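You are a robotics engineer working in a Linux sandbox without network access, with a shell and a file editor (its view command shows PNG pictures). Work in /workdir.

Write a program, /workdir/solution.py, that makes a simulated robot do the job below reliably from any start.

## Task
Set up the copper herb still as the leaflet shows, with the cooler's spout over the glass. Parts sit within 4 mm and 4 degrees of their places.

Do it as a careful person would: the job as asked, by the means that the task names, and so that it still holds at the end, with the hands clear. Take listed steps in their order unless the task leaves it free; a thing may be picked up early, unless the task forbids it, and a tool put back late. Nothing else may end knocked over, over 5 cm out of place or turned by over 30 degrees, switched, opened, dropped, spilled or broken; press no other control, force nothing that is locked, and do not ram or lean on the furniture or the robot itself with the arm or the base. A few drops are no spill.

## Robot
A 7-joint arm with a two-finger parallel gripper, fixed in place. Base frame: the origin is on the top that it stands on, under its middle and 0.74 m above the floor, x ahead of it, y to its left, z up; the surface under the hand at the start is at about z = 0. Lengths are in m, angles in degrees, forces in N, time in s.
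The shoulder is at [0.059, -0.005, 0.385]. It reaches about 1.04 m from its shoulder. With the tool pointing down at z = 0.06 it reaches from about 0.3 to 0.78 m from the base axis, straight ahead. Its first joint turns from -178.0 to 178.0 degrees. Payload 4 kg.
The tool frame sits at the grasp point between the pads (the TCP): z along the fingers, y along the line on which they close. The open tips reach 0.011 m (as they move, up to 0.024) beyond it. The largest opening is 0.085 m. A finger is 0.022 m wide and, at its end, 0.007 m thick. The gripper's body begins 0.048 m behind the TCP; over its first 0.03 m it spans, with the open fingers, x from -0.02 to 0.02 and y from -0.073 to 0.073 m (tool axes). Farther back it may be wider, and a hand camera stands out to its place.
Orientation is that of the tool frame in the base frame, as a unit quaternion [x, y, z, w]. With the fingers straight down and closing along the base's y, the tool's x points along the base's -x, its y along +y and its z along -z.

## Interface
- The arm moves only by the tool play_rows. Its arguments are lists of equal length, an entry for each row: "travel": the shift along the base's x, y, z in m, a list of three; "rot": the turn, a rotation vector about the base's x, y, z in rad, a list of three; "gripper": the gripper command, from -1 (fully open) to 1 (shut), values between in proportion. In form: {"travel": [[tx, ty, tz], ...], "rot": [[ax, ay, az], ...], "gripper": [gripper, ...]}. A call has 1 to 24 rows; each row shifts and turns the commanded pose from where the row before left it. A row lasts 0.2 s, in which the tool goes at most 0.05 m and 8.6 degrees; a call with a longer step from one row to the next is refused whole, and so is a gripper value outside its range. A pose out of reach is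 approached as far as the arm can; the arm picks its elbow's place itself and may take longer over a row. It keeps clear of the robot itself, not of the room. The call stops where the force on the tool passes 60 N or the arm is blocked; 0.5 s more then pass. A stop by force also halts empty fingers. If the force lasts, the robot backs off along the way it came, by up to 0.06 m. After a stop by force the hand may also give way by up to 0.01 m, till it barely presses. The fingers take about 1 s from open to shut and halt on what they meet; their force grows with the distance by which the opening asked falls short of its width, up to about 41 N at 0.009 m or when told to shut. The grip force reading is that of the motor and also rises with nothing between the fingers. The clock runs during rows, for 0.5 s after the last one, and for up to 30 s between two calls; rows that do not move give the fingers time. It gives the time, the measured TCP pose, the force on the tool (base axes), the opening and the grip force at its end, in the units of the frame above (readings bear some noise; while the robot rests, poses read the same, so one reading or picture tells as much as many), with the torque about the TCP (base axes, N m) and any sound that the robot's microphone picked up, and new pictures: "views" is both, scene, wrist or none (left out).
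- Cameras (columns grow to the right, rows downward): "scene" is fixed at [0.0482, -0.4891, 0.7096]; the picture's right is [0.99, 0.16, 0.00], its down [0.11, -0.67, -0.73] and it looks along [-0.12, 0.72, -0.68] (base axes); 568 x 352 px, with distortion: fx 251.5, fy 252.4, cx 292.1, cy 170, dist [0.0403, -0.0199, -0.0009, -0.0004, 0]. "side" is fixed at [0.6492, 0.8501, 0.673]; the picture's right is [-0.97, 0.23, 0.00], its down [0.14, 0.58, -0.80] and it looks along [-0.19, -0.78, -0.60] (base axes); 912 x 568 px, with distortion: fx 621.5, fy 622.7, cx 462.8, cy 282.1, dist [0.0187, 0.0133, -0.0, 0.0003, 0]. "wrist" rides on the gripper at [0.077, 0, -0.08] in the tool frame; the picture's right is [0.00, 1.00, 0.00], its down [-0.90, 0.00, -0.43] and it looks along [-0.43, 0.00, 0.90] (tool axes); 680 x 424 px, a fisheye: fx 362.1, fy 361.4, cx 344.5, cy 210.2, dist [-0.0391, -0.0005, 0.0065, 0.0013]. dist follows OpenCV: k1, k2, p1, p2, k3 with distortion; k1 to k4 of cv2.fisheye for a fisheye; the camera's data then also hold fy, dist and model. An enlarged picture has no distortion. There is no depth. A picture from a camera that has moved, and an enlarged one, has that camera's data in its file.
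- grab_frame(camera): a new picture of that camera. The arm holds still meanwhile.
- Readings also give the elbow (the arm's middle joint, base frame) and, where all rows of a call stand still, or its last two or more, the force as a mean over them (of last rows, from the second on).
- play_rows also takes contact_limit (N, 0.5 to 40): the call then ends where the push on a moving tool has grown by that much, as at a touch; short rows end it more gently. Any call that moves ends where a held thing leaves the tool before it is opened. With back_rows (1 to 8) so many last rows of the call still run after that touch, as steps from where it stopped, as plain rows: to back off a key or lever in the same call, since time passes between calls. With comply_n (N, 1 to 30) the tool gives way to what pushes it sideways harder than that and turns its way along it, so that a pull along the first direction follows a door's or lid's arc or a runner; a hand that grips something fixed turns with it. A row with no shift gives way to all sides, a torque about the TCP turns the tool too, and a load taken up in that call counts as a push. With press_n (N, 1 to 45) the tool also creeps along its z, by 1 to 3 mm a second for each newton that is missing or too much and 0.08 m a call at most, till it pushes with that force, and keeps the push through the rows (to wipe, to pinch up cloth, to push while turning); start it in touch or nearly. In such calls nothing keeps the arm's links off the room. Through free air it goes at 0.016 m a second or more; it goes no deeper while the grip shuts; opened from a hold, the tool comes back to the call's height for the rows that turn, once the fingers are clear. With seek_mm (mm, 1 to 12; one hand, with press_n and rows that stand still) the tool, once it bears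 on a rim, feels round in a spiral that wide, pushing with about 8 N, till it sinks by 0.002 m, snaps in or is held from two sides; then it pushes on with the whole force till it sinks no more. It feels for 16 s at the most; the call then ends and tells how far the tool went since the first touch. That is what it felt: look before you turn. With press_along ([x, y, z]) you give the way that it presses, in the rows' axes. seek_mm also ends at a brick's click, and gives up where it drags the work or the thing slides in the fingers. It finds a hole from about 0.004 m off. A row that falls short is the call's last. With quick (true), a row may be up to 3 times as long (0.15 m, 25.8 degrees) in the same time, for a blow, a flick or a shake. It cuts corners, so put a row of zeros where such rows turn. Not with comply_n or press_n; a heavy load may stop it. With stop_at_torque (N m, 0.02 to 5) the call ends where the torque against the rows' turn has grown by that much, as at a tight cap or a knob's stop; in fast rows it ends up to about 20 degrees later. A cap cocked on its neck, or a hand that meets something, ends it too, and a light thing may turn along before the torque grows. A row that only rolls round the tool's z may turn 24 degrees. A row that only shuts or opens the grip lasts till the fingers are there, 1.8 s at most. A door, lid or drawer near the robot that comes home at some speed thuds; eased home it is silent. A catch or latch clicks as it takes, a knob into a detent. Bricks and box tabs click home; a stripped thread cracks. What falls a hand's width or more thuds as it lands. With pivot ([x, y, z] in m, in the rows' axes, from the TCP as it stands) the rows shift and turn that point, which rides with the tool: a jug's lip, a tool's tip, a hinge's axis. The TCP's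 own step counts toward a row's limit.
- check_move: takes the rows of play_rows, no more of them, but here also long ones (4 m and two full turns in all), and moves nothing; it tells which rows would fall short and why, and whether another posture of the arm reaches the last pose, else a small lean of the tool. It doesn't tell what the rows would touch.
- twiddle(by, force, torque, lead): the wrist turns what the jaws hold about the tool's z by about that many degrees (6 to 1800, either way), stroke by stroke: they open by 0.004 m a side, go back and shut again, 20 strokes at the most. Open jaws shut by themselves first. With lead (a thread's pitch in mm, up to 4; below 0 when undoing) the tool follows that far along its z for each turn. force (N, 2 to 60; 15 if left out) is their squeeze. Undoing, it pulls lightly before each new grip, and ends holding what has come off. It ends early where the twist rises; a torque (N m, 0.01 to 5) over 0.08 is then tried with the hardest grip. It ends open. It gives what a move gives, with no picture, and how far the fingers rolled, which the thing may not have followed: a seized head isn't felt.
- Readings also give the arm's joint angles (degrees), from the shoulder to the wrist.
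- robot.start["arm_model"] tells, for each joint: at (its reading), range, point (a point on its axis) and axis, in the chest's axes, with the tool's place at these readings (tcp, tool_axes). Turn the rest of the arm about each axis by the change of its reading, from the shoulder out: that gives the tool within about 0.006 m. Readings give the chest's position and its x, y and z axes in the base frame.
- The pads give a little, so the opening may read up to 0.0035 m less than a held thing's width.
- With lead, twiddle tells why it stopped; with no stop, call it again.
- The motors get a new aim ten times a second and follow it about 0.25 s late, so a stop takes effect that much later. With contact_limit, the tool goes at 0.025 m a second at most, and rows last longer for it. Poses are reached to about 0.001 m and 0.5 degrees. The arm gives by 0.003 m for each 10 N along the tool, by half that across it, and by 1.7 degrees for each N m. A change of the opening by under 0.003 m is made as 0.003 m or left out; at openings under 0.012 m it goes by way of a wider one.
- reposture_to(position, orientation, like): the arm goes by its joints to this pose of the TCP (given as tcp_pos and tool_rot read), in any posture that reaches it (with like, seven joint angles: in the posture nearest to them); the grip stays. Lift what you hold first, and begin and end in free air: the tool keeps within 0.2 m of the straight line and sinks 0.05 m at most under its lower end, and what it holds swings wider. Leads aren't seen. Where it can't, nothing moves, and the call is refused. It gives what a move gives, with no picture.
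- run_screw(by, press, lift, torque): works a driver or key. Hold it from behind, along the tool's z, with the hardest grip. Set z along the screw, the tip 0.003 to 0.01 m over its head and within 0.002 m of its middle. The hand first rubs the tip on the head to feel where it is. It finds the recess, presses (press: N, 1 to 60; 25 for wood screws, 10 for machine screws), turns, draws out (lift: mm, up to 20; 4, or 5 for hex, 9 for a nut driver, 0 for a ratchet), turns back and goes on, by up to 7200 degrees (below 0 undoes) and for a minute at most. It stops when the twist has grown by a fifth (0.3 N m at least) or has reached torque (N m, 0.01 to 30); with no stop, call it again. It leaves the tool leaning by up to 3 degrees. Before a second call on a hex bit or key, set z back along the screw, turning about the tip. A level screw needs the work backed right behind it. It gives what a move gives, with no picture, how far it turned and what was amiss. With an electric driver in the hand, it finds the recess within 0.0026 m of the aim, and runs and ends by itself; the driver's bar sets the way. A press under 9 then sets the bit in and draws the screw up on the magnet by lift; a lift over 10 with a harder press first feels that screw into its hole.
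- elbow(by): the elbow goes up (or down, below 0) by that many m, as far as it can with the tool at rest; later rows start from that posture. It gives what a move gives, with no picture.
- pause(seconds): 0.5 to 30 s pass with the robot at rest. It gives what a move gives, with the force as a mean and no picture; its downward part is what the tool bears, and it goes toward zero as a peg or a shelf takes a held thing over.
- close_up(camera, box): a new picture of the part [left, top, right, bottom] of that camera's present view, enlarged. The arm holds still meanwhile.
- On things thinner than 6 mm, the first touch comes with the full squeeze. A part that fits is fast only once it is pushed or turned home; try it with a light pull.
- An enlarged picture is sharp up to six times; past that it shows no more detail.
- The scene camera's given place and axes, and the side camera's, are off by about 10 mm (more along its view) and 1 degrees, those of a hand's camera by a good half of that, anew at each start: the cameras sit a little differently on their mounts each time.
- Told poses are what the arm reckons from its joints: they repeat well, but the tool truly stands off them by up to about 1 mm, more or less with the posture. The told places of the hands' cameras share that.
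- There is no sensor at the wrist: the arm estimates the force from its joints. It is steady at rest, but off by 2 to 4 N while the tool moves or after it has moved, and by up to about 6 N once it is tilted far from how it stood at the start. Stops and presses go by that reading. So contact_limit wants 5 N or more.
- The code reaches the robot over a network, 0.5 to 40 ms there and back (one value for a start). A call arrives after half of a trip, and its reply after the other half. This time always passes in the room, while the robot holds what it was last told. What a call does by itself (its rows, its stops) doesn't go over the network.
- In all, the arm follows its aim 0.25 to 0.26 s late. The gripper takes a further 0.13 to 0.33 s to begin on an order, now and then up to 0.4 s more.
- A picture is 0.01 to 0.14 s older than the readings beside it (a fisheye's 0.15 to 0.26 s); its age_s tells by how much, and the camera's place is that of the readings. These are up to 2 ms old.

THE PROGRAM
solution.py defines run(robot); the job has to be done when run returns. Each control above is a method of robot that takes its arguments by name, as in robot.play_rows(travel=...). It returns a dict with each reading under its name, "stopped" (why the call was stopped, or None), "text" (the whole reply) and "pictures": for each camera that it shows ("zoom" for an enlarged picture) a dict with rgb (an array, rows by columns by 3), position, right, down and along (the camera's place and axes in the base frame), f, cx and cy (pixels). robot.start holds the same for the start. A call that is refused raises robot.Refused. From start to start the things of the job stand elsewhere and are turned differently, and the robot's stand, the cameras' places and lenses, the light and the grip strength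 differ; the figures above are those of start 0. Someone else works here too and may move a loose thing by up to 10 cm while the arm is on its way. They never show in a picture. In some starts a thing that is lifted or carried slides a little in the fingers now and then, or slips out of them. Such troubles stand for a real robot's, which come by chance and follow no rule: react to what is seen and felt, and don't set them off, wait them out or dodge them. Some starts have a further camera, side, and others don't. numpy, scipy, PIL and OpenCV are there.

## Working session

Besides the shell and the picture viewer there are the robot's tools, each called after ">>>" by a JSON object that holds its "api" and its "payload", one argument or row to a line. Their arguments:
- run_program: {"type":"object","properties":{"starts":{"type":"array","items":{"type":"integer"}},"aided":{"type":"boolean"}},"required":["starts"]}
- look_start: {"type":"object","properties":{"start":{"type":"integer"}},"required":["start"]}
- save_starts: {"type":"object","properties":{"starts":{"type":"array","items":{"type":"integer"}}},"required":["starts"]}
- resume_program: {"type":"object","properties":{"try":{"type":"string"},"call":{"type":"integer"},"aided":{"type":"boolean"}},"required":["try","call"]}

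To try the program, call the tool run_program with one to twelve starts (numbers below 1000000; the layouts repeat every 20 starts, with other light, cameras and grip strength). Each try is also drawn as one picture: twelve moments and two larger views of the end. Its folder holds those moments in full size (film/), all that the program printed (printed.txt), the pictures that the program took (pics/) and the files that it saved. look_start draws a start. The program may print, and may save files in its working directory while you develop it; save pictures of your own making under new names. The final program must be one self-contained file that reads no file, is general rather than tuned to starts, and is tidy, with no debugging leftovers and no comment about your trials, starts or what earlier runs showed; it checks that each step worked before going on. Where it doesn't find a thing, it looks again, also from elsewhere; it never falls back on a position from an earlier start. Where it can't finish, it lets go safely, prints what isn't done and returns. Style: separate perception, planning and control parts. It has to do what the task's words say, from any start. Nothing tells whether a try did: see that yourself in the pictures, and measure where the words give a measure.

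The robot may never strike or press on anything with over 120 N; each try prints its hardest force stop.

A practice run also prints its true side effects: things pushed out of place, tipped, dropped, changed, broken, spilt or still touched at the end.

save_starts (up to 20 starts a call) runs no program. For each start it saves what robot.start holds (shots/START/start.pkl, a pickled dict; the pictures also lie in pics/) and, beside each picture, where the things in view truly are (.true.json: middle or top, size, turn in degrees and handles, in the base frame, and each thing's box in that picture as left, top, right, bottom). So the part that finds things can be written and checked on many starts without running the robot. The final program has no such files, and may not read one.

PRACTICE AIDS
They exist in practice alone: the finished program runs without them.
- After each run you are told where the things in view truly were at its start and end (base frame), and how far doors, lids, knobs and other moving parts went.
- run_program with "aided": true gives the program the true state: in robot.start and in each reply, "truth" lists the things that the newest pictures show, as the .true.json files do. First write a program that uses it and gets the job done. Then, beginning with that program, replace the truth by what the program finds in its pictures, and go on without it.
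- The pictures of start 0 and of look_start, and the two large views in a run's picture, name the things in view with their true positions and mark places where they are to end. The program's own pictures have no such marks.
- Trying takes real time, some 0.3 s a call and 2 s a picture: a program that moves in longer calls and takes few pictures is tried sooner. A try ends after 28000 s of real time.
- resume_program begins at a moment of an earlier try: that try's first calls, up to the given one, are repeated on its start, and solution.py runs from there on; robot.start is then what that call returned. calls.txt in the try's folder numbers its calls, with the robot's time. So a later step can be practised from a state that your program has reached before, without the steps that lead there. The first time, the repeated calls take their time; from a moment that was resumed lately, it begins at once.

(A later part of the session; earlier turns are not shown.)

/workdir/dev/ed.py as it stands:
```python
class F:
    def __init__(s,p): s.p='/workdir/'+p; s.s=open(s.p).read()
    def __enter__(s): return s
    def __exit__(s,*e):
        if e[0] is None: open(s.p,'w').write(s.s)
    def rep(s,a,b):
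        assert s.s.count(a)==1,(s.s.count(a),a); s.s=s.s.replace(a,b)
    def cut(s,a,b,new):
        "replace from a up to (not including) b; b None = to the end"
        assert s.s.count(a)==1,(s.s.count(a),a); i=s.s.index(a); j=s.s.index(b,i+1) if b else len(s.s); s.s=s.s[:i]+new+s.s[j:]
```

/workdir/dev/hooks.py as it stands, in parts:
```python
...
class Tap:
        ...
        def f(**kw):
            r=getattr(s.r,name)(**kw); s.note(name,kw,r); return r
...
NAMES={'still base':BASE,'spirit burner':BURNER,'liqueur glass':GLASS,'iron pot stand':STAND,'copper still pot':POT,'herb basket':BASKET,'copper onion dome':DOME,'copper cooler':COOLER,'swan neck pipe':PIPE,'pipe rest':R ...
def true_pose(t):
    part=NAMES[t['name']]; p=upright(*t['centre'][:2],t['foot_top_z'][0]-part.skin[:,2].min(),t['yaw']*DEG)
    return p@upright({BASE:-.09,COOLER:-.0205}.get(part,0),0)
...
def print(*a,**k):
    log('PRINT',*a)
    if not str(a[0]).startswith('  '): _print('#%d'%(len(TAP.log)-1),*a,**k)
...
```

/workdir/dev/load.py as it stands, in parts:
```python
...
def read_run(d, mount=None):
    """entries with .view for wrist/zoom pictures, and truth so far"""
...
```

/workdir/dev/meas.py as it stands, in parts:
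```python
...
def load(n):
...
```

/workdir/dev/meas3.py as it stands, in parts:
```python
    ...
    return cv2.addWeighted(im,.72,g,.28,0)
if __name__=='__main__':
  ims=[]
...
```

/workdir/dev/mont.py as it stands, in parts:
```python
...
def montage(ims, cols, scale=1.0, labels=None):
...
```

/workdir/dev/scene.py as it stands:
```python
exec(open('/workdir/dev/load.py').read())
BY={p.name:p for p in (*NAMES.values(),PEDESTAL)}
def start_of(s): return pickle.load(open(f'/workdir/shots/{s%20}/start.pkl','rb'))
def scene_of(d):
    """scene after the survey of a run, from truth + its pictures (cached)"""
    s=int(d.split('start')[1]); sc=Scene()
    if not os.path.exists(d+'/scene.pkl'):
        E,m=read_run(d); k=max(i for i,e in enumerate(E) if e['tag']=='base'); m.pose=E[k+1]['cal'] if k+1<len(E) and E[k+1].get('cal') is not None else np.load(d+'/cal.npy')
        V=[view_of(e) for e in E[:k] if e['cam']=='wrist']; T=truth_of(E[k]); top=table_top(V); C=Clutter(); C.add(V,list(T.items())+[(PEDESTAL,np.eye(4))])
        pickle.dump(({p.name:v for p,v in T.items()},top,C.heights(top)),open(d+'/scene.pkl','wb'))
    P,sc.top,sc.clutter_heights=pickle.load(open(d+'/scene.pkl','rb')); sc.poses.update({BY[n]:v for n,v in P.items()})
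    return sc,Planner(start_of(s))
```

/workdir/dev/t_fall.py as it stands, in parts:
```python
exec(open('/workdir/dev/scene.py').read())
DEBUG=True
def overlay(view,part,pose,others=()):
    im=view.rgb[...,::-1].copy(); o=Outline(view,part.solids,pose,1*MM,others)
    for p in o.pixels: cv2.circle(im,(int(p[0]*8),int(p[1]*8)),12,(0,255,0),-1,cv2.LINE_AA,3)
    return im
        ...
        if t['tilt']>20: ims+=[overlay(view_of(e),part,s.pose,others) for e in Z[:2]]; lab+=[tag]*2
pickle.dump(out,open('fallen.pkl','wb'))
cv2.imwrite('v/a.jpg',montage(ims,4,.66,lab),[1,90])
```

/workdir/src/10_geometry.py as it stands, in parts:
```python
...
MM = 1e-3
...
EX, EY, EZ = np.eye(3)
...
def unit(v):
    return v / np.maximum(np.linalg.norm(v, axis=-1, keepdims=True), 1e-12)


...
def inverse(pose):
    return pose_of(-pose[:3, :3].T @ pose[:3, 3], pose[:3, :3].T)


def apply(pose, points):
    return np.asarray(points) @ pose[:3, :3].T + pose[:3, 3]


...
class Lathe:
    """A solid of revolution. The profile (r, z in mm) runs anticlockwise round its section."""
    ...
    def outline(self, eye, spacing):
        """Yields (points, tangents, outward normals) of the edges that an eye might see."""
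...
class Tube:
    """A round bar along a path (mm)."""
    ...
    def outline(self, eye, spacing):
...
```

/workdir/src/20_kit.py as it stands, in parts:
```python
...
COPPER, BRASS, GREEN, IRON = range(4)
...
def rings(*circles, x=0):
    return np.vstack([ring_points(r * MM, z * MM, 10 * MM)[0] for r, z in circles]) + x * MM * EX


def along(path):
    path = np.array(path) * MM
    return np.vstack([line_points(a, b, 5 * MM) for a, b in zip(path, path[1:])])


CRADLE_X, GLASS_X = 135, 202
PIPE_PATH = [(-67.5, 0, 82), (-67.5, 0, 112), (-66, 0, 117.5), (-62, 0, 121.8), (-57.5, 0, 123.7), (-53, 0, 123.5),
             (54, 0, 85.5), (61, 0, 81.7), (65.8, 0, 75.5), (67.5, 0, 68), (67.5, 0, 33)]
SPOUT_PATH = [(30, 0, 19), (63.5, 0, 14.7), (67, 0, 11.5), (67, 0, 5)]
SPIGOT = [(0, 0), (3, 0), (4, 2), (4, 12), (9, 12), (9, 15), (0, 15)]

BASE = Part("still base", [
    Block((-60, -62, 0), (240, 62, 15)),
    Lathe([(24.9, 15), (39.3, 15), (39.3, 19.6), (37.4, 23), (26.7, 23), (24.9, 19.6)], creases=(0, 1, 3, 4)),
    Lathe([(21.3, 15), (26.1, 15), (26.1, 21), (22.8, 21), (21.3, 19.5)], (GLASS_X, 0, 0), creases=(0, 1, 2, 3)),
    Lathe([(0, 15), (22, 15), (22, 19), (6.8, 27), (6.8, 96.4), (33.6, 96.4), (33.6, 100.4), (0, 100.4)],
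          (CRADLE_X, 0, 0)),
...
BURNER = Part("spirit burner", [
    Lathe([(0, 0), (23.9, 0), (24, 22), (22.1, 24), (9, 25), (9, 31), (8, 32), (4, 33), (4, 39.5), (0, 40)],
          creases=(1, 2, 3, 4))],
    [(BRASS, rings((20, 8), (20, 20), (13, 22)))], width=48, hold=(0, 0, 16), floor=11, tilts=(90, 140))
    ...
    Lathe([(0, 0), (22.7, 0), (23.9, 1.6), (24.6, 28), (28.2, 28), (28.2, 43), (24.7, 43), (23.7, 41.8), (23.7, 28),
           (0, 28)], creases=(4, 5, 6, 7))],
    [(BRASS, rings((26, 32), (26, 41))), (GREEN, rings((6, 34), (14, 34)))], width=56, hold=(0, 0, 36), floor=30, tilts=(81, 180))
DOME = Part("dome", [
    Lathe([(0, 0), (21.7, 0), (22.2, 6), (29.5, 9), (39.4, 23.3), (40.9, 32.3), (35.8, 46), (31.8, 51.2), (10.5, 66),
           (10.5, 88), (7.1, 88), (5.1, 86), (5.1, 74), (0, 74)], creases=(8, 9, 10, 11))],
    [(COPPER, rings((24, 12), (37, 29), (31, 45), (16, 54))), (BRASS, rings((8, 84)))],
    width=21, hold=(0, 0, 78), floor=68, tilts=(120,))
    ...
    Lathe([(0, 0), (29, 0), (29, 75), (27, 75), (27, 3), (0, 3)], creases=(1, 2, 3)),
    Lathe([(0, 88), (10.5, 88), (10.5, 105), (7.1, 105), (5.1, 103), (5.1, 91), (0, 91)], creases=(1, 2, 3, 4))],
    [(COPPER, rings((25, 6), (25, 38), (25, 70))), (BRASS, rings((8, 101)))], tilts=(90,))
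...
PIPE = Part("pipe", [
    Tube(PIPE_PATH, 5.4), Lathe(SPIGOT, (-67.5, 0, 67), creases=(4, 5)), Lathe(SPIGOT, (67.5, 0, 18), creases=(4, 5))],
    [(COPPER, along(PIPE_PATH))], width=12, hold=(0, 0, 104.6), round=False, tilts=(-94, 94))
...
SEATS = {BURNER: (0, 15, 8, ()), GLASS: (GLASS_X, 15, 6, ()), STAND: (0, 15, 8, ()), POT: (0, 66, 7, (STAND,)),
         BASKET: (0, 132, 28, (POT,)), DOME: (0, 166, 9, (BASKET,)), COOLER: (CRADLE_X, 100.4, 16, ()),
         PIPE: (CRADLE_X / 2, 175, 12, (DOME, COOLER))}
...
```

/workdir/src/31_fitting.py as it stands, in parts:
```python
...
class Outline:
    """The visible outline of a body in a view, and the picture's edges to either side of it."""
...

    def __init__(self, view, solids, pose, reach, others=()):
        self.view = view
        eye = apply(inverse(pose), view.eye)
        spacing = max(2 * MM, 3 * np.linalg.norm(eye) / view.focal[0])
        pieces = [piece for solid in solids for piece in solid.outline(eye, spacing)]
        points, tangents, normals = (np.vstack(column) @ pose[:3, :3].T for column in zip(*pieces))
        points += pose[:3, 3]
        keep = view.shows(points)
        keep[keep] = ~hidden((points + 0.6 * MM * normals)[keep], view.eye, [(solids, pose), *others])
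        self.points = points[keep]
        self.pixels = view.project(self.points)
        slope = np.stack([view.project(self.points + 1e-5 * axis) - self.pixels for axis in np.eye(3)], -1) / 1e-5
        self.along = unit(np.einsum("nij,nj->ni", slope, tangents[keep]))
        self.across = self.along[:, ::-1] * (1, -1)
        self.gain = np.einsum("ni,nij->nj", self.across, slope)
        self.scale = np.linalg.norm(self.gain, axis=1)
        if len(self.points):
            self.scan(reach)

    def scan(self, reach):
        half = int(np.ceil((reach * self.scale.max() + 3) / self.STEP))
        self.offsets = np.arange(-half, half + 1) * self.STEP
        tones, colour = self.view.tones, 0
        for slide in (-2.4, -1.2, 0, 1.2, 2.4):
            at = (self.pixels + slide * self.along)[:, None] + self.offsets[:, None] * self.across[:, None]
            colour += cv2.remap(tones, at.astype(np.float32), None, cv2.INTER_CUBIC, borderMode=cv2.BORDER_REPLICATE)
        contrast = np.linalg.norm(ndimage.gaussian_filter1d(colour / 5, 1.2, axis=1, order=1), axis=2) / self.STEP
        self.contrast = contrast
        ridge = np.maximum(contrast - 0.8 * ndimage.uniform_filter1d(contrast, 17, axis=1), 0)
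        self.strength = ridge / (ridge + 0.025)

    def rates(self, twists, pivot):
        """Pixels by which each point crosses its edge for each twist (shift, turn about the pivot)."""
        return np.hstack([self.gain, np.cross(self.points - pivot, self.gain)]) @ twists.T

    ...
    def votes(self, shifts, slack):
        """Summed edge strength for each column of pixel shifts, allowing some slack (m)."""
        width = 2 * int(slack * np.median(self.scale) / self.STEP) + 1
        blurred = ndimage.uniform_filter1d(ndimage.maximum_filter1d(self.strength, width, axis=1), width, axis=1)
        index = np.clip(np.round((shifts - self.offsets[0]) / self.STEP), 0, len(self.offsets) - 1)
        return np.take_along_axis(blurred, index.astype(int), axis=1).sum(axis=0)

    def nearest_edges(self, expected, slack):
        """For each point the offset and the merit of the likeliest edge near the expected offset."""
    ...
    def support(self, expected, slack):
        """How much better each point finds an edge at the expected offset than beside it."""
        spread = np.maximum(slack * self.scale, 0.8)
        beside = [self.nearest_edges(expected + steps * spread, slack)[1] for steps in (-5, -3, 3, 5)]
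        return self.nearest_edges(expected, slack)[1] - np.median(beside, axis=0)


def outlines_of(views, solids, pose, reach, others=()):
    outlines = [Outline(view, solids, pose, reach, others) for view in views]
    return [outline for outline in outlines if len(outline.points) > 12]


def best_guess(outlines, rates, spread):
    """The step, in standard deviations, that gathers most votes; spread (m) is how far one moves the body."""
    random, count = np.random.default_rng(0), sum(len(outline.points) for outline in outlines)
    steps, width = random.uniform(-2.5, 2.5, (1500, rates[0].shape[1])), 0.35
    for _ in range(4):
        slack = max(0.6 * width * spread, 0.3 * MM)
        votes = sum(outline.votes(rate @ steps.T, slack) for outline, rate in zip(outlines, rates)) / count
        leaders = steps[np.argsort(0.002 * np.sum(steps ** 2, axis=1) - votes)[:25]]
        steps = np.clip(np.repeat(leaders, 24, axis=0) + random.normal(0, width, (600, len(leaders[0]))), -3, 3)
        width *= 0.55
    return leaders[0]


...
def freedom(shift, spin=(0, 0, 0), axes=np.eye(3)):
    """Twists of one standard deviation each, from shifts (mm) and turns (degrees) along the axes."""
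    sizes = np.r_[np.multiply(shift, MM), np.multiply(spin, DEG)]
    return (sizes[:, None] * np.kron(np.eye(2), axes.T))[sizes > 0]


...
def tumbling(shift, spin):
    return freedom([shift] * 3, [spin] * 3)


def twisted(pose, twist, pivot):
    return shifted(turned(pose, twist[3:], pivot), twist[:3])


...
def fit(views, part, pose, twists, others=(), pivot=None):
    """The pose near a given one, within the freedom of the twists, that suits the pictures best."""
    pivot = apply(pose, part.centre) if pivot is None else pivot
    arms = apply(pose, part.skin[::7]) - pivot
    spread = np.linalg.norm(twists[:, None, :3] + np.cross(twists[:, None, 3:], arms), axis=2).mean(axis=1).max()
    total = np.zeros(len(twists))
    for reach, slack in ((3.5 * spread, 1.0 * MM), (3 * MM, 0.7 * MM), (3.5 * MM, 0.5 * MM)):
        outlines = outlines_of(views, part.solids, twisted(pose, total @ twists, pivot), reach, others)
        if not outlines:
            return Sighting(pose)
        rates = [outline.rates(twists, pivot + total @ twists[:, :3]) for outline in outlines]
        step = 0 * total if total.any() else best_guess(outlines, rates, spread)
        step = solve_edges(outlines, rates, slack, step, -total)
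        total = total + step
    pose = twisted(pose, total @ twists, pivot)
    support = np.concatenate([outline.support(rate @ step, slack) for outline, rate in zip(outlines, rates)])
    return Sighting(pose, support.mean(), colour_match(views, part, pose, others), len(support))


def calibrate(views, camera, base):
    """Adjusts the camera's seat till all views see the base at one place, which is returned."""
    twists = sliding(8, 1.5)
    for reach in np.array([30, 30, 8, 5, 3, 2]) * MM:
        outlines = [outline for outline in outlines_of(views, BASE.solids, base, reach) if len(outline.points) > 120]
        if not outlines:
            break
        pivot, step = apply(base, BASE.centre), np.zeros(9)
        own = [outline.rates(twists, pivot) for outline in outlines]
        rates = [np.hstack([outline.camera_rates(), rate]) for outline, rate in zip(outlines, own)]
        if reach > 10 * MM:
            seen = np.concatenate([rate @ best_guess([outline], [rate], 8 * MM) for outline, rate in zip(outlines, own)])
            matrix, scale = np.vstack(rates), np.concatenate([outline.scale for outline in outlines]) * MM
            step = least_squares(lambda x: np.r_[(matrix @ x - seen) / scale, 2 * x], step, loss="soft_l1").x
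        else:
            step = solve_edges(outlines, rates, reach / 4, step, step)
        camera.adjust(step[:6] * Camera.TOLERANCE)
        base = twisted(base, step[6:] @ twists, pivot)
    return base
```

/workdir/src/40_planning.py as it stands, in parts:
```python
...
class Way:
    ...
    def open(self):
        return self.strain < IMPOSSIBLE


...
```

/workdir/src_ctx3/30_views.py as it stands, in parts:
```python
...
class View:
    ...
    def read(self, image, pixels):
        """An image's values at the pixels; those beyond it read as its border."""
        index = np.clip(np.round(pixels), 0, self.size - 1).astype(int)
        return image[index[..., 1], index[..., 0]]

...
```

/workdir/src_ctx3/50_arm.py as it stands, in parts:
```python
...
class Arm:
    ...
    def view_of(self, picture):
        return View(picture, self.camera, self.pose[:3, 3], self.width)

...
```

```bash
cd /workdir && cat > dev/bundle.py <<'EOF'
exec(open('/workdir/dev/scene.py').read())
import copy
def overlay(view,solids,pose,others=()):
    im=view.rgb[...,::-1].copy(); o=Outline(view,solids,pose,1*MM,others)
    for p in o.pixels: cv2.circle(im,(int(p[0]*8),int(p[1]*8)),10,(0,255,0),-1,cv2.LINE_AA,3)
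    return im
FALL=pickle.load(open('fallen.pkl','rb'))
def sets_of(part):
    S=[]
    for r in ['013_start0','013_start7','013_start12','013_start13','014_start2','014_start4','014_start5','017_start25','017_start34','017_start30']:
        E,m=read_run('runs/'+r); m.pose=E[-1]['cal']
        for tags in (('hover','open'),('shut',),('done',),('near',)):
            Z=[e for e in E if e['cam']=='zoom' and e['tag'] in [t+' '+part.name for t in tags]]
            if not Z: continue
            t=[t for n,t in Z[-1]['T'].items() if NAMES.get(n) is part][0]
            Z=[e for e in Z if np.allclose([u for n,u in e['T'].items() if NAMES.get(n) is part][0]['centre'],t['centre'],atol=.0011)]
            others=[(BY[n].solids,p) for n,p in Z[0]['poses'].items() if BY[n] is not part]
            if t['tilt']>3:
                if (r,part.name) not in FALL: continue
                pose=FALL[r,part.name]; tw=tumbling(1.5,2)
            else:
                pose=true_pose(t); tw=freedom((.5,.5,.25),(.1,.1,1))
                if tags[0]=='done': pose[2,3]=SEATS[part][1]*MM; tw=freedom((.5,.5,.4),(.4,.4,1))
                else: pose[2,3]=0
            S.append(dict(run=r,views=[view_of(e) for e in Z],pose=pose,tw=tw,x=np.zeros(len(tw)),others=others,tag=tags[0]))
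    return S
def fields(part,P):
    """displacement (n,3,m) of surface points P (part frame) per shape parameter"""
    cols=[];best=np.full(len(P),1e9);own=np.zeros(len(P),int);info=[]
    for k,s in enumerate(part.solids):
        if isinstance(s,Lathe):
            q=P-s.at; rz=np.column_stack([np.hypot(q[:,0],q[:,1]),q[:,2]]); V=s.profile; W=np.roll(V,-1,0); er=unit(q*(1,1,0)); Q=rz
        else: V=s.path[:-1]; W=s.path[1:]; Q=P
        t=np.clip(np.einsum('nmi,mi->nm',Q[:,None]-V,W-V)/np.sum((W-V)**2,1),0,1); D=Q[:,None]-V-t[...,None]*(W-V); d=np.linalg.norm(D,axis=2); j=d.argmin(1); n=np.arange(len(P))
        if isinstance(s,Lathe):
            m=len(V); F=np.zeros((len(P),3,2*m))
            for jj,w in ((j,1-t[n,j]),((j+1)%m,t[n,j])): F[n,:,2*jj]+=w[:,None]*er; F[n,:,2*jj+1]+=w[:,None]*EZ
            dist=d[n,j]
        else:
            m=len(s.path); F=np.zeros((len(P),3,2*m+1))
            for jj,w in ((j,1-t[n,j]),(j+1,t[n,j])): F[n,:,2*jj]+=w[:,None]*EX; F[n,:,2*jj+1]+=w[:,None]*EZ
            F[:,:,-1]=unit(D[n,j]); dist=np.abs(d[n,j]-s.radius)
        cols.append(F); own[dist<best]=k; best=np.minimum(best,dist)
    return np.concatenate([F*(own==k)[:,None,None] for k,F in enumerate(cols)],2)
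def rebuilt(solids,d):
    out=[];k=0
    for s in solids:
        if isinstance(s,Lathe):
            m=2*len(s.profile); p=s.profile+d[k:k+m].reshape(-1,2); p[s.profile[:,0]==0,0]=0
            p[s.profile[:,1]==0,1]=0
            for i in np.flatnonzero(s.profile[:,0]==0):
                for j in (i-1,(i+1)%len(p)):
                    if s.profile[j,0]>0 and s.profile[j,1]==s.profile[i,1]: p[i,1]=p[j,1]
            out.append(Lathe(p/MM,s.at/MM,s.creases,s.sides,s.clear))
        else:
            m=2*len(s.path)+1; p=s.path.copy(); p[:,[0,2]]+=d[k:k+m-1].reshape(-1,2); out.append(Tube(p/MM,(s.radius+d[k+m-1])/MM))
        k+=m
    return out
def adjust(part,slacks=(1,1,.7,.7,.5,.5,.4,.4)):
    S=sets_of(part); first=part.solids; total=None
    for slack in slacks:
        rows=[];n=sum(len(s['x']) for s in S); k=0; sup=[]
        for s in S:
            piv=apply(s['pose'],part.centre); pose=twisted(s['pose'],s['x']@s['tw'],piv)
            for o in outlines_of(s['views'],part.solids,pose,3.5*MM,s['others']):
                off,mer=o.nearest_edges(np.zeros(len(o.points)),slack*MM); F=fields(part,apply(inverse(pose),o.points))
                A=np.einsum('ni,nij->nj',o.gain@pose[:3,:3],F)*MM; B=np.zeros((len(A),n)); B[:,k:k+len(s['x'])]=o.rates(s['tw'],piv)
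                w=np.sqrt(mer)/np.hypot(.7,.4*MM*o.scale)*(.25 if s['tag']!='near' else .4); rows.append(np.column_stack([A,B,off])*w[:,None]); sup.append(o.support(np.zeros(len(o.points)),.5*MM).mean())
            k+=len(s['x'])
        R=np.vstack(rows); m=R.shape[1]-n-1; total=np.zeros(m) if total is None else total
        x0=np.r_[total,np.concatenate([s['x'] for s in S])]; pr=np.r_[np.ones(m)*.7,np.ones(n)]
        d=np.linalg.solve(R[:,:-1].T@R[:,:-1]+np.diag(pr),R[:,:-1].T@R[:,-1]-pr*x0); total+=d[:m]; k=m
        for s in S: s['x']+=d[k:k+len(s['x'])]; k+=len(s['x'])
        part.solids=rebuilt(first,total*MM); print('%.3f'%np.mean(sup),end=' ')
    print(part.name,len(S))
    for s in part.solids:
        print('  ',str([tuple(float(round(v,1)) for v in p) for p in (s.profile if isinstance(s,Lathe) else s.path)/MM]).replace('.0,',',').replace('.0)',')'),'' if isinstance(s,Lathe) else round(s.radius/MM,2))
    return S
if __name__=='__main__':
    ims=[]
    for name in sys.argv[1:]:
        part=BY[name]; S=adjust(part)
        pick=[s for s in S if s['tag']=='near'][:1]+[s for s in S if s['tag']=='shut'][:1]+[s for s in S if s['tag']=='done'][1:2]
        for s in pick: ims.append(overlay(s['views'][-1],part.solids,twisted(s['pose'],s['x']@s['tw'],apply(s['pose'],part.centre)),s['others']))
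    cv2.imwrite('v/a.jpg',montage(ims,3,.85,['']*len(ims)),[1,90])
EOF
(time python dev/bundle.py pipe dome cooler) 2>&1 | tail -20
```

```text
0.283 0.389 0.443 0.466 0.482 0.493 0.502 0.505 pipe 30
   [(-67.7, 0, 82), (-67.4, 0, 111.8), (-65.6, 0, 117), (-61.5, 0, 121), (-57.3, 0, 122.8), (-52.1, 0, 123.9), (53.9, 0, 85.1), (60.5, 0, 81.1), (65.3, 0, 75.3), (67.7, 0, 67.9), (67.8, 0, 33)] 5.79
   [(0, 0), (2.4, 0), (4.4, 1.9), (4.3, 12.1), (8.6, 12.9), (8.8, 16.7), (0, 16.7)] 
   [(0, 0), (3.4, 0), (4.4, 1.8), (4.1, 12), (8.5, 11.8), (8.9, 15.6), (0, 15.6)] 
0.283 0.449 0.511 0.523 0.527 0.527 0.527 0.526 dome 30
   [(0, 0), (21.4, 0), (23.1, 6.1), (29.1, 9.4), (39.5, 24.2), (40.8, 34), (36.2, 46.3), (32, 51.9), (10.5, 66.6), (10.5, 88.7), (7.2, 88.8), (5.2, 86.6), (4.6, 74), (0, 74)] 
0.318 0.426 0.456 0.467 0.473 0.475 0.475 0.475 cooler 29
   [(0, 0), (29, 0), (29.1, 75.6), (27, 75.5), (27, 3), (0, 3)] 
   [(0, 89), (10.6, 89), (10.6, 105.7), (7.2, 105.8), (5.2, 103.6), (5.1, 91), (0, 91)] 
   [(30, 0, 19.2), (63.8, 0, 14.9), (67.1, 0, 12.2), (67.3, 0, 5.1)] 2.8

real	0m26.729s
user	0m28.539s
sys	0m0.775s
```

View /workdir/v/a.jpg

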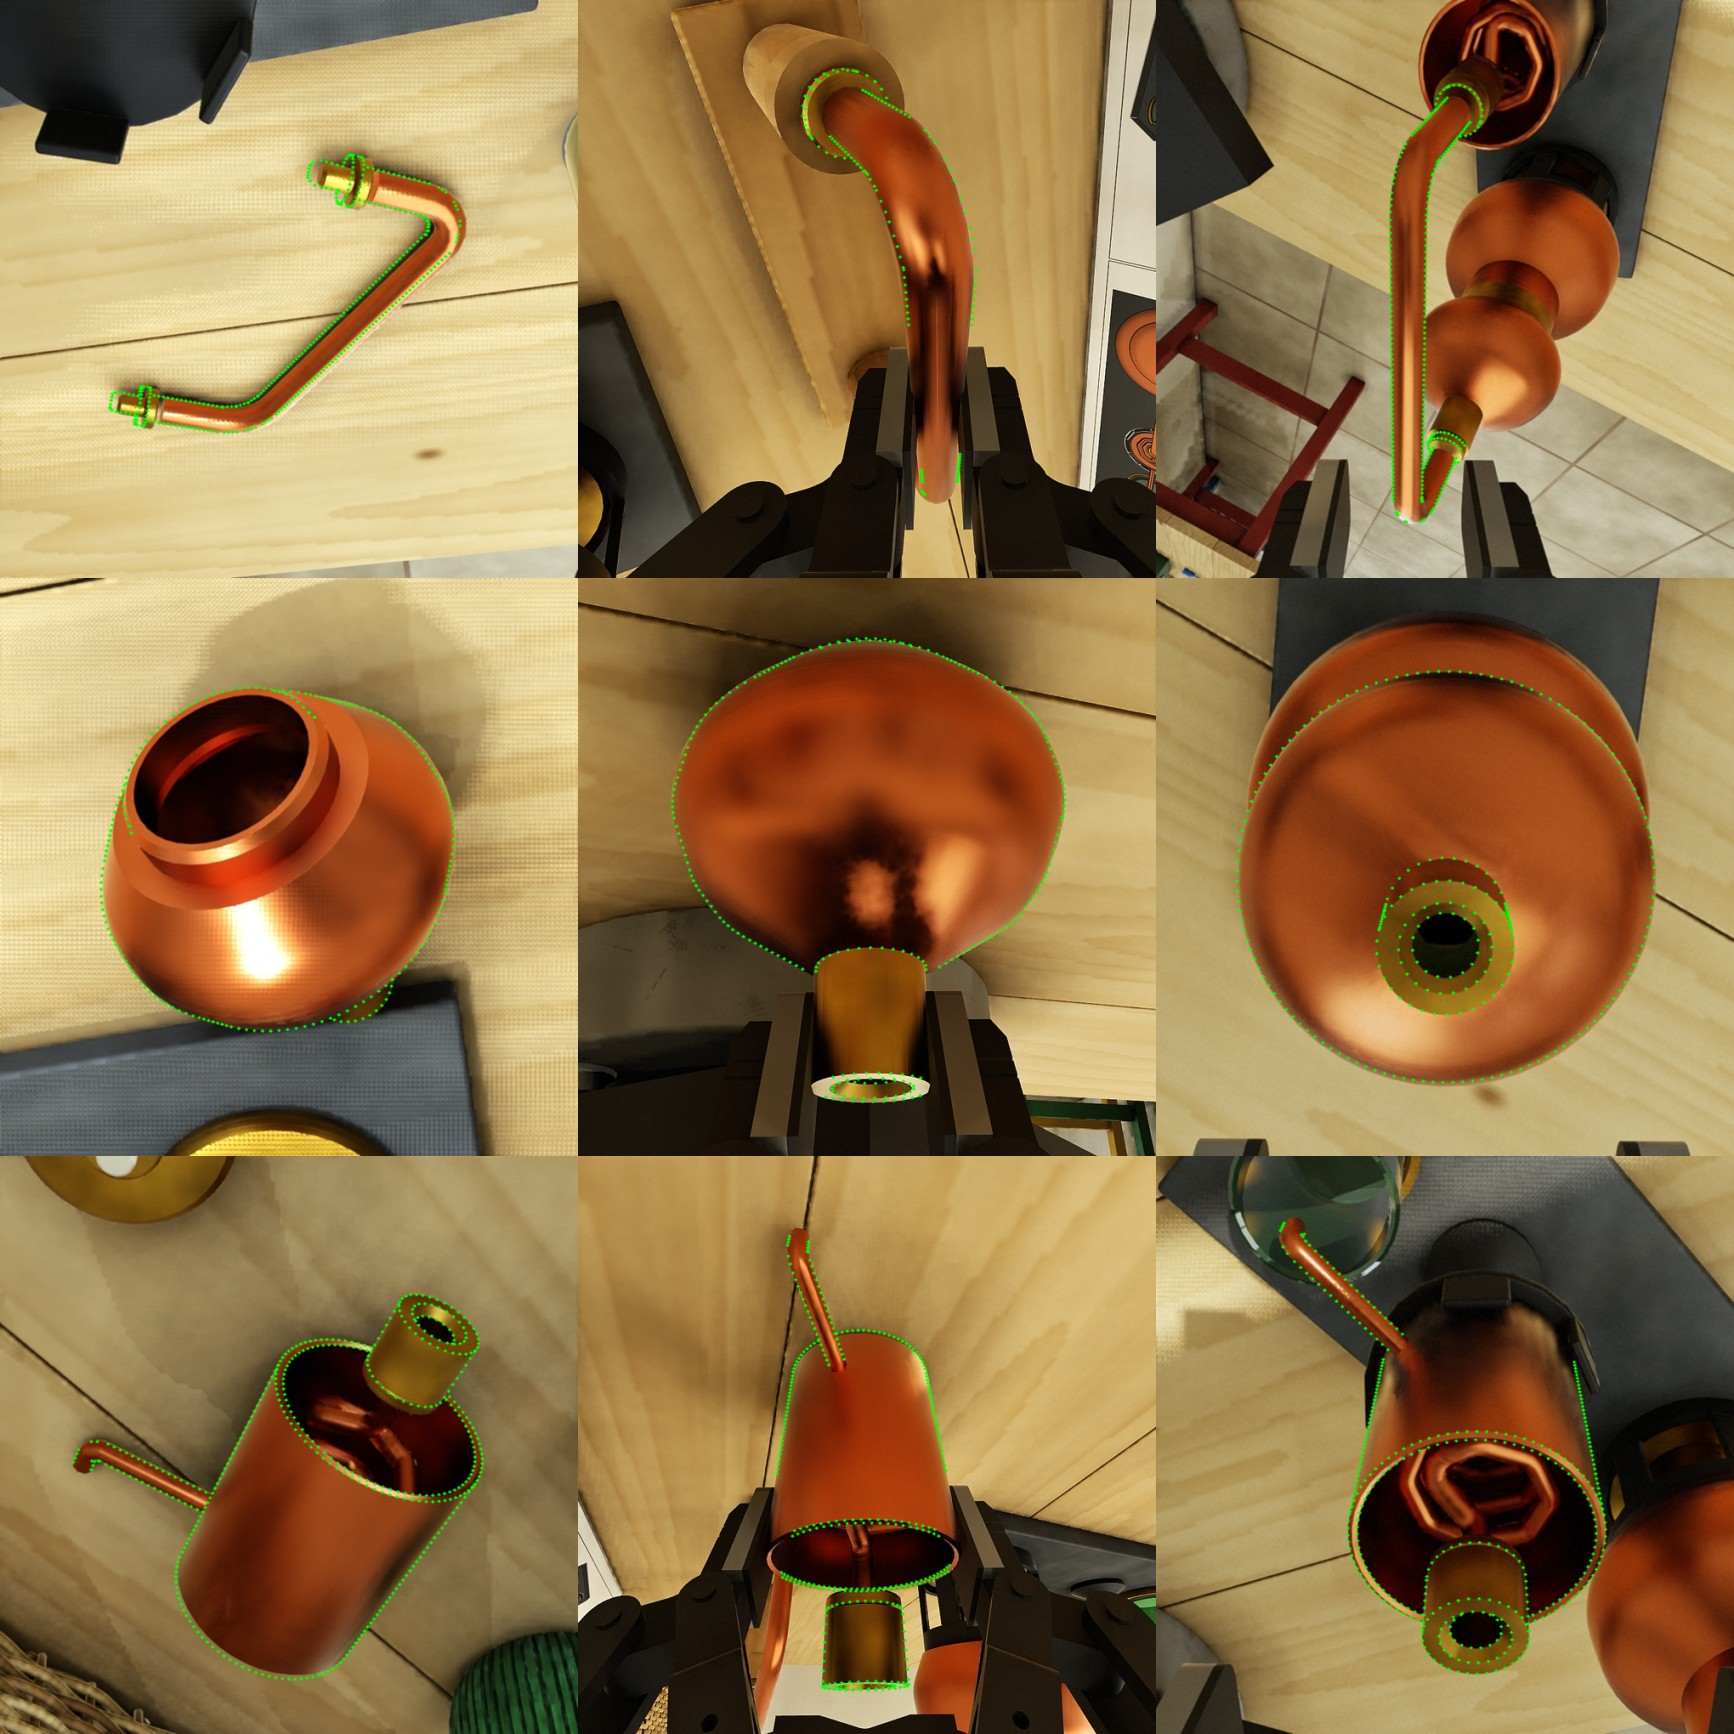

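```bash
cd /workdir && PYTHONPATH=dev python - <<'EOF'
from ed import F
with F('src/20_kit.py') as f:
    f.rep("Tube(PIPE_PATH, 5.4)","Tube(PIPE_PATH, 5.8)")
    f.cut("PIPE_PATH = [","SPOUT_PATH",'''PIPE_PATH = [(-67.5, 0, 83), (-67.4, 0, 111.3), (-65.6, 0, 116.5), (-61.6, 0, 120.6), (-57.3, 0, 122.5), (-52.1, 0, 123.3),
             (53.9, 0, 84.6), (60.5, 0, 80.6), (65.2, 0, 74.8), (67.5, 0, 67.4), (67.5, 0, 34)]
''')
    f.rep("SPIGOT = [(0, 0), (3, 0), (4, 2), (4, 12), (9, 12), (9, 15), (0, 15)]","SPIGOT = [(0, 0), (3, 0), (4.3, 1.8), (4.3, 12), (8.8, 12), (8.8, 16), (0, 16)]")
    f.cut("    Lathe([(0, 0), (21.7, 0), (22.2, 6)","    [(COPPER, rings((24, 12)",'''    Lathe([(0, 12), (20, 12), (20, 0), (21.6, 0), (23.3, 1.8), (23.3, 9), (29.1, 9), (39.5, 23.6), (40.8, 33.4), (36.2, 45.7),
           (32, 51.3), (10.5, 66), (10.5, 88), (7.2, 88), (5.2, 86), (5.2, 74), (0, 74)], creases=(2, 4, 6, 11, 12, 13, 14))],
''')
    f.rep("Lathe([(0, 88), (10.5, 88), (10.5, 105), (7.1, 105), (5.1, 103), (5.1, 91), (0, 91)], creases=(1, 2, 3, 4))]","Lathe([(0, 86), (10.5, 86), (10.5, 105), (7.2, 105), (5.2, 103), (5.2, 91), (0, 91)], creases=(1, 2, 3, 4))]")
    f.rep('''[(0, 0), (23.9, 0), (24, 22), (22.1, 24), (9, 25), (9, 31), (8, 32), (4, 33), (4, 39.5), (0, 40)],
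          creases=(1, 2, 3, 4))''','''[(0, 0), (22.4, 0), (24, 1.6), (24, 22), (22.1, 24), (9, 25), (9, 31), (8, 32), (4, 33), (4, 39.5), (0, 40)],
          creases=(1, 2, 3, 4, 5))''')
    f.rep("(0, 28)], creases=(4, 5, 6, 7))","(0, 28)], creases=(1, 2, 4, 5, 6, 7))")
    f.rep("[(BRASS, rings((26, 32), (26, 41)))","[(BRASS, rings((21, 10), (26, 32), (26, 41)))")
with F('src/31_fitting.py') as f:
    f.rep('''    def __init__(self, view, solids, pose, reach, others=()):
        self.view = view
''','''    def __init__(self, view, part, pose, reach, others=()):
        self.view, self.material, solids = view, part.marks[0][0], part.solids
''')
    f.rep('''        self.across = self.along[:, ::-1] * (1, -1)
''','''        self.across = self.along[:, ::-1] * (1, -1)
        self.across[np.einsum("ni,nij,nj->n", self.across, slope, normals[keep]) < 0] *= -1
''')
    f.cut("    def scan(self","    def rates(",'''    def across_edges(self, image, slide=0.0):
        at = (self.pixels + slide * self.along)[:, None] + self.offsets[:, None] * self.across[:, None]
        return cv2.remap(image, at.astype(np.float32), None, cv2.INTER_CUBIC, borderMode=cv2.BORDER_REPLICATE)

    def scan(self, reach):
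        half = int(np.ceil((reach * self.scale.max() + 3) / self.STEP))
        self.offsets = np.arange(-half, half + 1) * self.STEP
        colour = np.mean([self.across_edges(self.view.tones, slide) for slide in (-2.4, -1.2, 0, 1.2, 2.4)], axis=0)
        self.contrast = np.linalg.norm(ndimage.gaussian_filter1d(colour, 1.2, axis=1, order=1), axis=2) / self.STEP
        ridge = np.maximum(self.contrast - 0.8 * ndimage.uniform_filter1d(self.contrast, 17, axis=1), 0)
        self.strength = ridge / (ridge + 0.025)

    @functools.cached_property
    def fading(self):
        """How much the part's material gives out at each offset, going outward."""
        spread = 2 * MM * np.median(self.scale) / self.STEP
        material = self.across_edges(self.view.materials)[..., self.material]
        return -2.5 * spread * ndimage.gaussian_filter1d(material, spread, axis=1, order=1, mode="nearest")

''')
    f.rep('''        return np.take_along_axis(blurred, index''','''        return np.take_along_axis(blurred + FADE * self.fading, index''')
    f.rep('''def outlines_of(views, solids, pose, reach, others=()):
    outlines = [Outline(view, solids, pose, reach, others)''','''FADE = 0.3


def outlines_of(views, part, pose, reach, others=()):
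    outlines = [Outline(view, part, pose, reach, others)''')
    f.rep("outlines_of(views, part.solids, twisted","outlines_of(views, part, twisted")
    f.rep("outlines_of(views, BASE.solids, base, reach)","outlines_of(views, BASE, base, reach)")
    f.cut("    steps, width = random.uniform","    return leaders[0]",'''    freedoms = rates[0].shape[1]
    steps = random.uniform(-2.5, 2.5, (1500, freedoms)) if freedoms <= 3 else random.normal(0, 1.2, (1500, freedoms))
    for width in np.geomspace(0.35, 0.06, 4) if freedoms <= 3 else np.geomspace(0.6, 0.06, 10):
        slack = max(0.6 * width * spread, 0.3 * MM)
        votes = sum(outline.votes(rate @ steps.T, slack) for outline, rate in zip(outlines, rates)) / count
        leaders = steps[np.argsort(0.002 * np.sum(steps ** 2, axis=1) - votes)[:25]]
        steps = np.clip(np.repeat(leaders, 24, axis=0) + random.normal(0, width, (600, freedoms)), -3, 3)
''')
EOF
sed -i 's/o=Outline(view,part.solids,pose/o=Outline(view,part,pose/' dev/t_fall.py
sed -i 's/def overlay(view,solids,pose/def overlay(view,part,pose/; s/Outline(view,solids,pose/Outline(view,part,pose/; s/outlines_of(s\[.views.\],part.solids,/outlines_of(s["views"],part,/; s/overlay(s\[.views.\]\[-1\],part.solids,/overlay(s["views"][-1],part,/' dev/bundle.py
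python dev/t_fall.py 017_start25 017_start34 017_start30 2>&1 | cut -c1-170 | grep -E "^017" | grep -v "tilt 0 -> 0"; python dev/bundle.py 'spirit burner' 'herb basket' glass pot 'pot stand' pipe dome cooler
```

```text
017_start25 search pipe 34.5s tilt 94 -> 94.0 / 94.8 err [-1.22  0.04  1.39] [-0.83 -0.07  0.11] e 0.23 0.41 low -0.7
017_start25 search dome 9.9s tilt 120 -> 120.0 / 119.9 err [-2.62  0.6   1.15] [-1.03 -0.1   0.32] e 0.28 0.46 low -0.9
017_start25 search cooler 7.5s tilt 90 -> 90.0 / 89.8 err [-1.03 -1.1  -0.07] [-0.54 -0.7   0.17] e 0.40 0.47 low -0.4
017_start25 search spirit burner 6.3s tilt 90 -> 90.0 / 89.7 err [-0.2  -0.18 -0.04] [-0.26 -0.24  0.3 ] e 0.38 0.46 low 0.2
017_start34 search pipe 15.1s tilt 94 -> 94.0 / 94.4 err [0.15 0.28 1.39] [-0.08  1.    0.24] e 0.43 0.51 low -0.1
017_start34 search herb basket 8.4s tilt 81 -> 81.0 / 80.8 err [ 0.4   0.18 -0.23] [ 0.35 -0.05  0.08] e 0.41 0.44 low 0.3
017_start34 search cooler 6.5s tilt 90 -> 90.0 / 89.3 err [-0.8   0.67 -0.64] [-0.78  0.04  1.5 ] e 0.30 0.37 low -0.3
017_start30 search pipe 16.3s tilt 94 -> 94.0 / 95.4 err [-0.04  1.03  1.39] [0.26 1.16 0.27] e 0.30 0.41 low -0.6
017_start30 search herb basket 7.7s tilt 81 -> 81.0 / 81.1 err [-0.28  1.27 -0.23] [ 0.36  0.67 -0.14] e 0.31 0.48 low 0.1
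0.279 0.448 0.500 0.518 0.521 0.522 0.522 0.522 spirit burner 29
   [(0, 0), (22, 0), (24, 2.2), (24, 22.4), (22.1, 24.5), (8.9, 25.4), (9, 31.4), (8.2, 32.3), (4.1, 33), (4, 40.1), (0, 40.4)] 
0.331 0.452 0.475 0.482 0.485 0.486 0.486 0.486 herb basket 30
   [(0, 0), (21.9, 0), (23.8, 2.1), (23.9, 27.5), (28, 28.1), (28.1, 43.3), (24.6, 43.4), (23.6, 42.2), (23.4, 28), (0, 28)] 
0.248 0.337 0.370 0.384 0.390 0.391 0.392 0.392 glass 30
   [(0, 0), (19.6, 0), (24, 68.4), (21.5, 68.5), (17.8, 8.4), (0, 8.4)] 
0.345 0.497 0.529 0.533 0.533 0.533 0.533 0.533 pot 30
   [(0, 0), (38.5, 0), (47.3, 7.8), (55.3, 26.7), (52.6, 47.7), (49.8, 53.6), (28.1, 72.6), (28.1, 94.5), (25.5, 94.5), (25.5, 60), (0, 60)] 
0.259 0.409 0.435 0.443 0.447 0.450 0.452 0.453 pot stand 30
   [(40.5, 0), (44.4, 0), (44.5, 12.4), (40.1, 12.5)] 
   [(40, 46.7), (44.6, 46.4), (44.6, 58.5), (41, 58.6), (40, 57.4)] 
0.326 0.485 0.519 0.525 0.526 0.526 0.526 0.525 pipe 30
   [(-67.5, 0, 83), (-67.4, 0, 111.2), (-65.3, 0, 116.4), (-61.5, 0, 120.5), (-57.2, 0, 122.5), (-51.2, 0, 123.4), (54.1, 0, 84.9), (60.6, 0, 80.9), (65.3, 0, 74.9), (67.8, 0, 67.5), (67.9, 0, 34)] 5.81
   [(0, 0), (2.3, 0), (4.3, 1.9), (4.4, 12.4), (8.7, 12.9), (8.8, 16.6), (0, 16.6)] 
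   [(0, 0), (2.9, 0), (4.3, 1.6), (4.4, 12.1), (8.4, 12.1), (8.7, 16.2), (0, 16.2)] 
0.296 0.469 0.519 0.528 0.531 0.531 0.531 0.531 dome 30
   [(0, 12), (20, 12), (19.4, 0), (21.1, 0), (23.1, 2.3), (22.9, 9), (29.1, 9.4), (39.7, 24.4), (40.8, 34.2), (36.2, 46.2), (32, 51.8), (10.5, 66.6), (10.5, 88.7), (7.2, 88.8), (5.2, 86.6), (4.6, 74), (0, 74)] 
0.315 0.426 0.455 0.467 0.472 0.473 0.474 0.473 cooler 29
   [(0, 0), (29, 0), (29.1, 75.6), (27, 75.6), (27, 3), (0, 3)] 
   [(0, 86.3), (10.5, 86.3), (10.6, 105.7), (7.2, 105.8), (5.2, 103.6), (5.2, 91), (0, 91)] 
   [(30, 0, 19.2), (63.8, 0, 14.9), (67.1, 0, 12.2), (67.3, 0, 5.1)] 2.79
```

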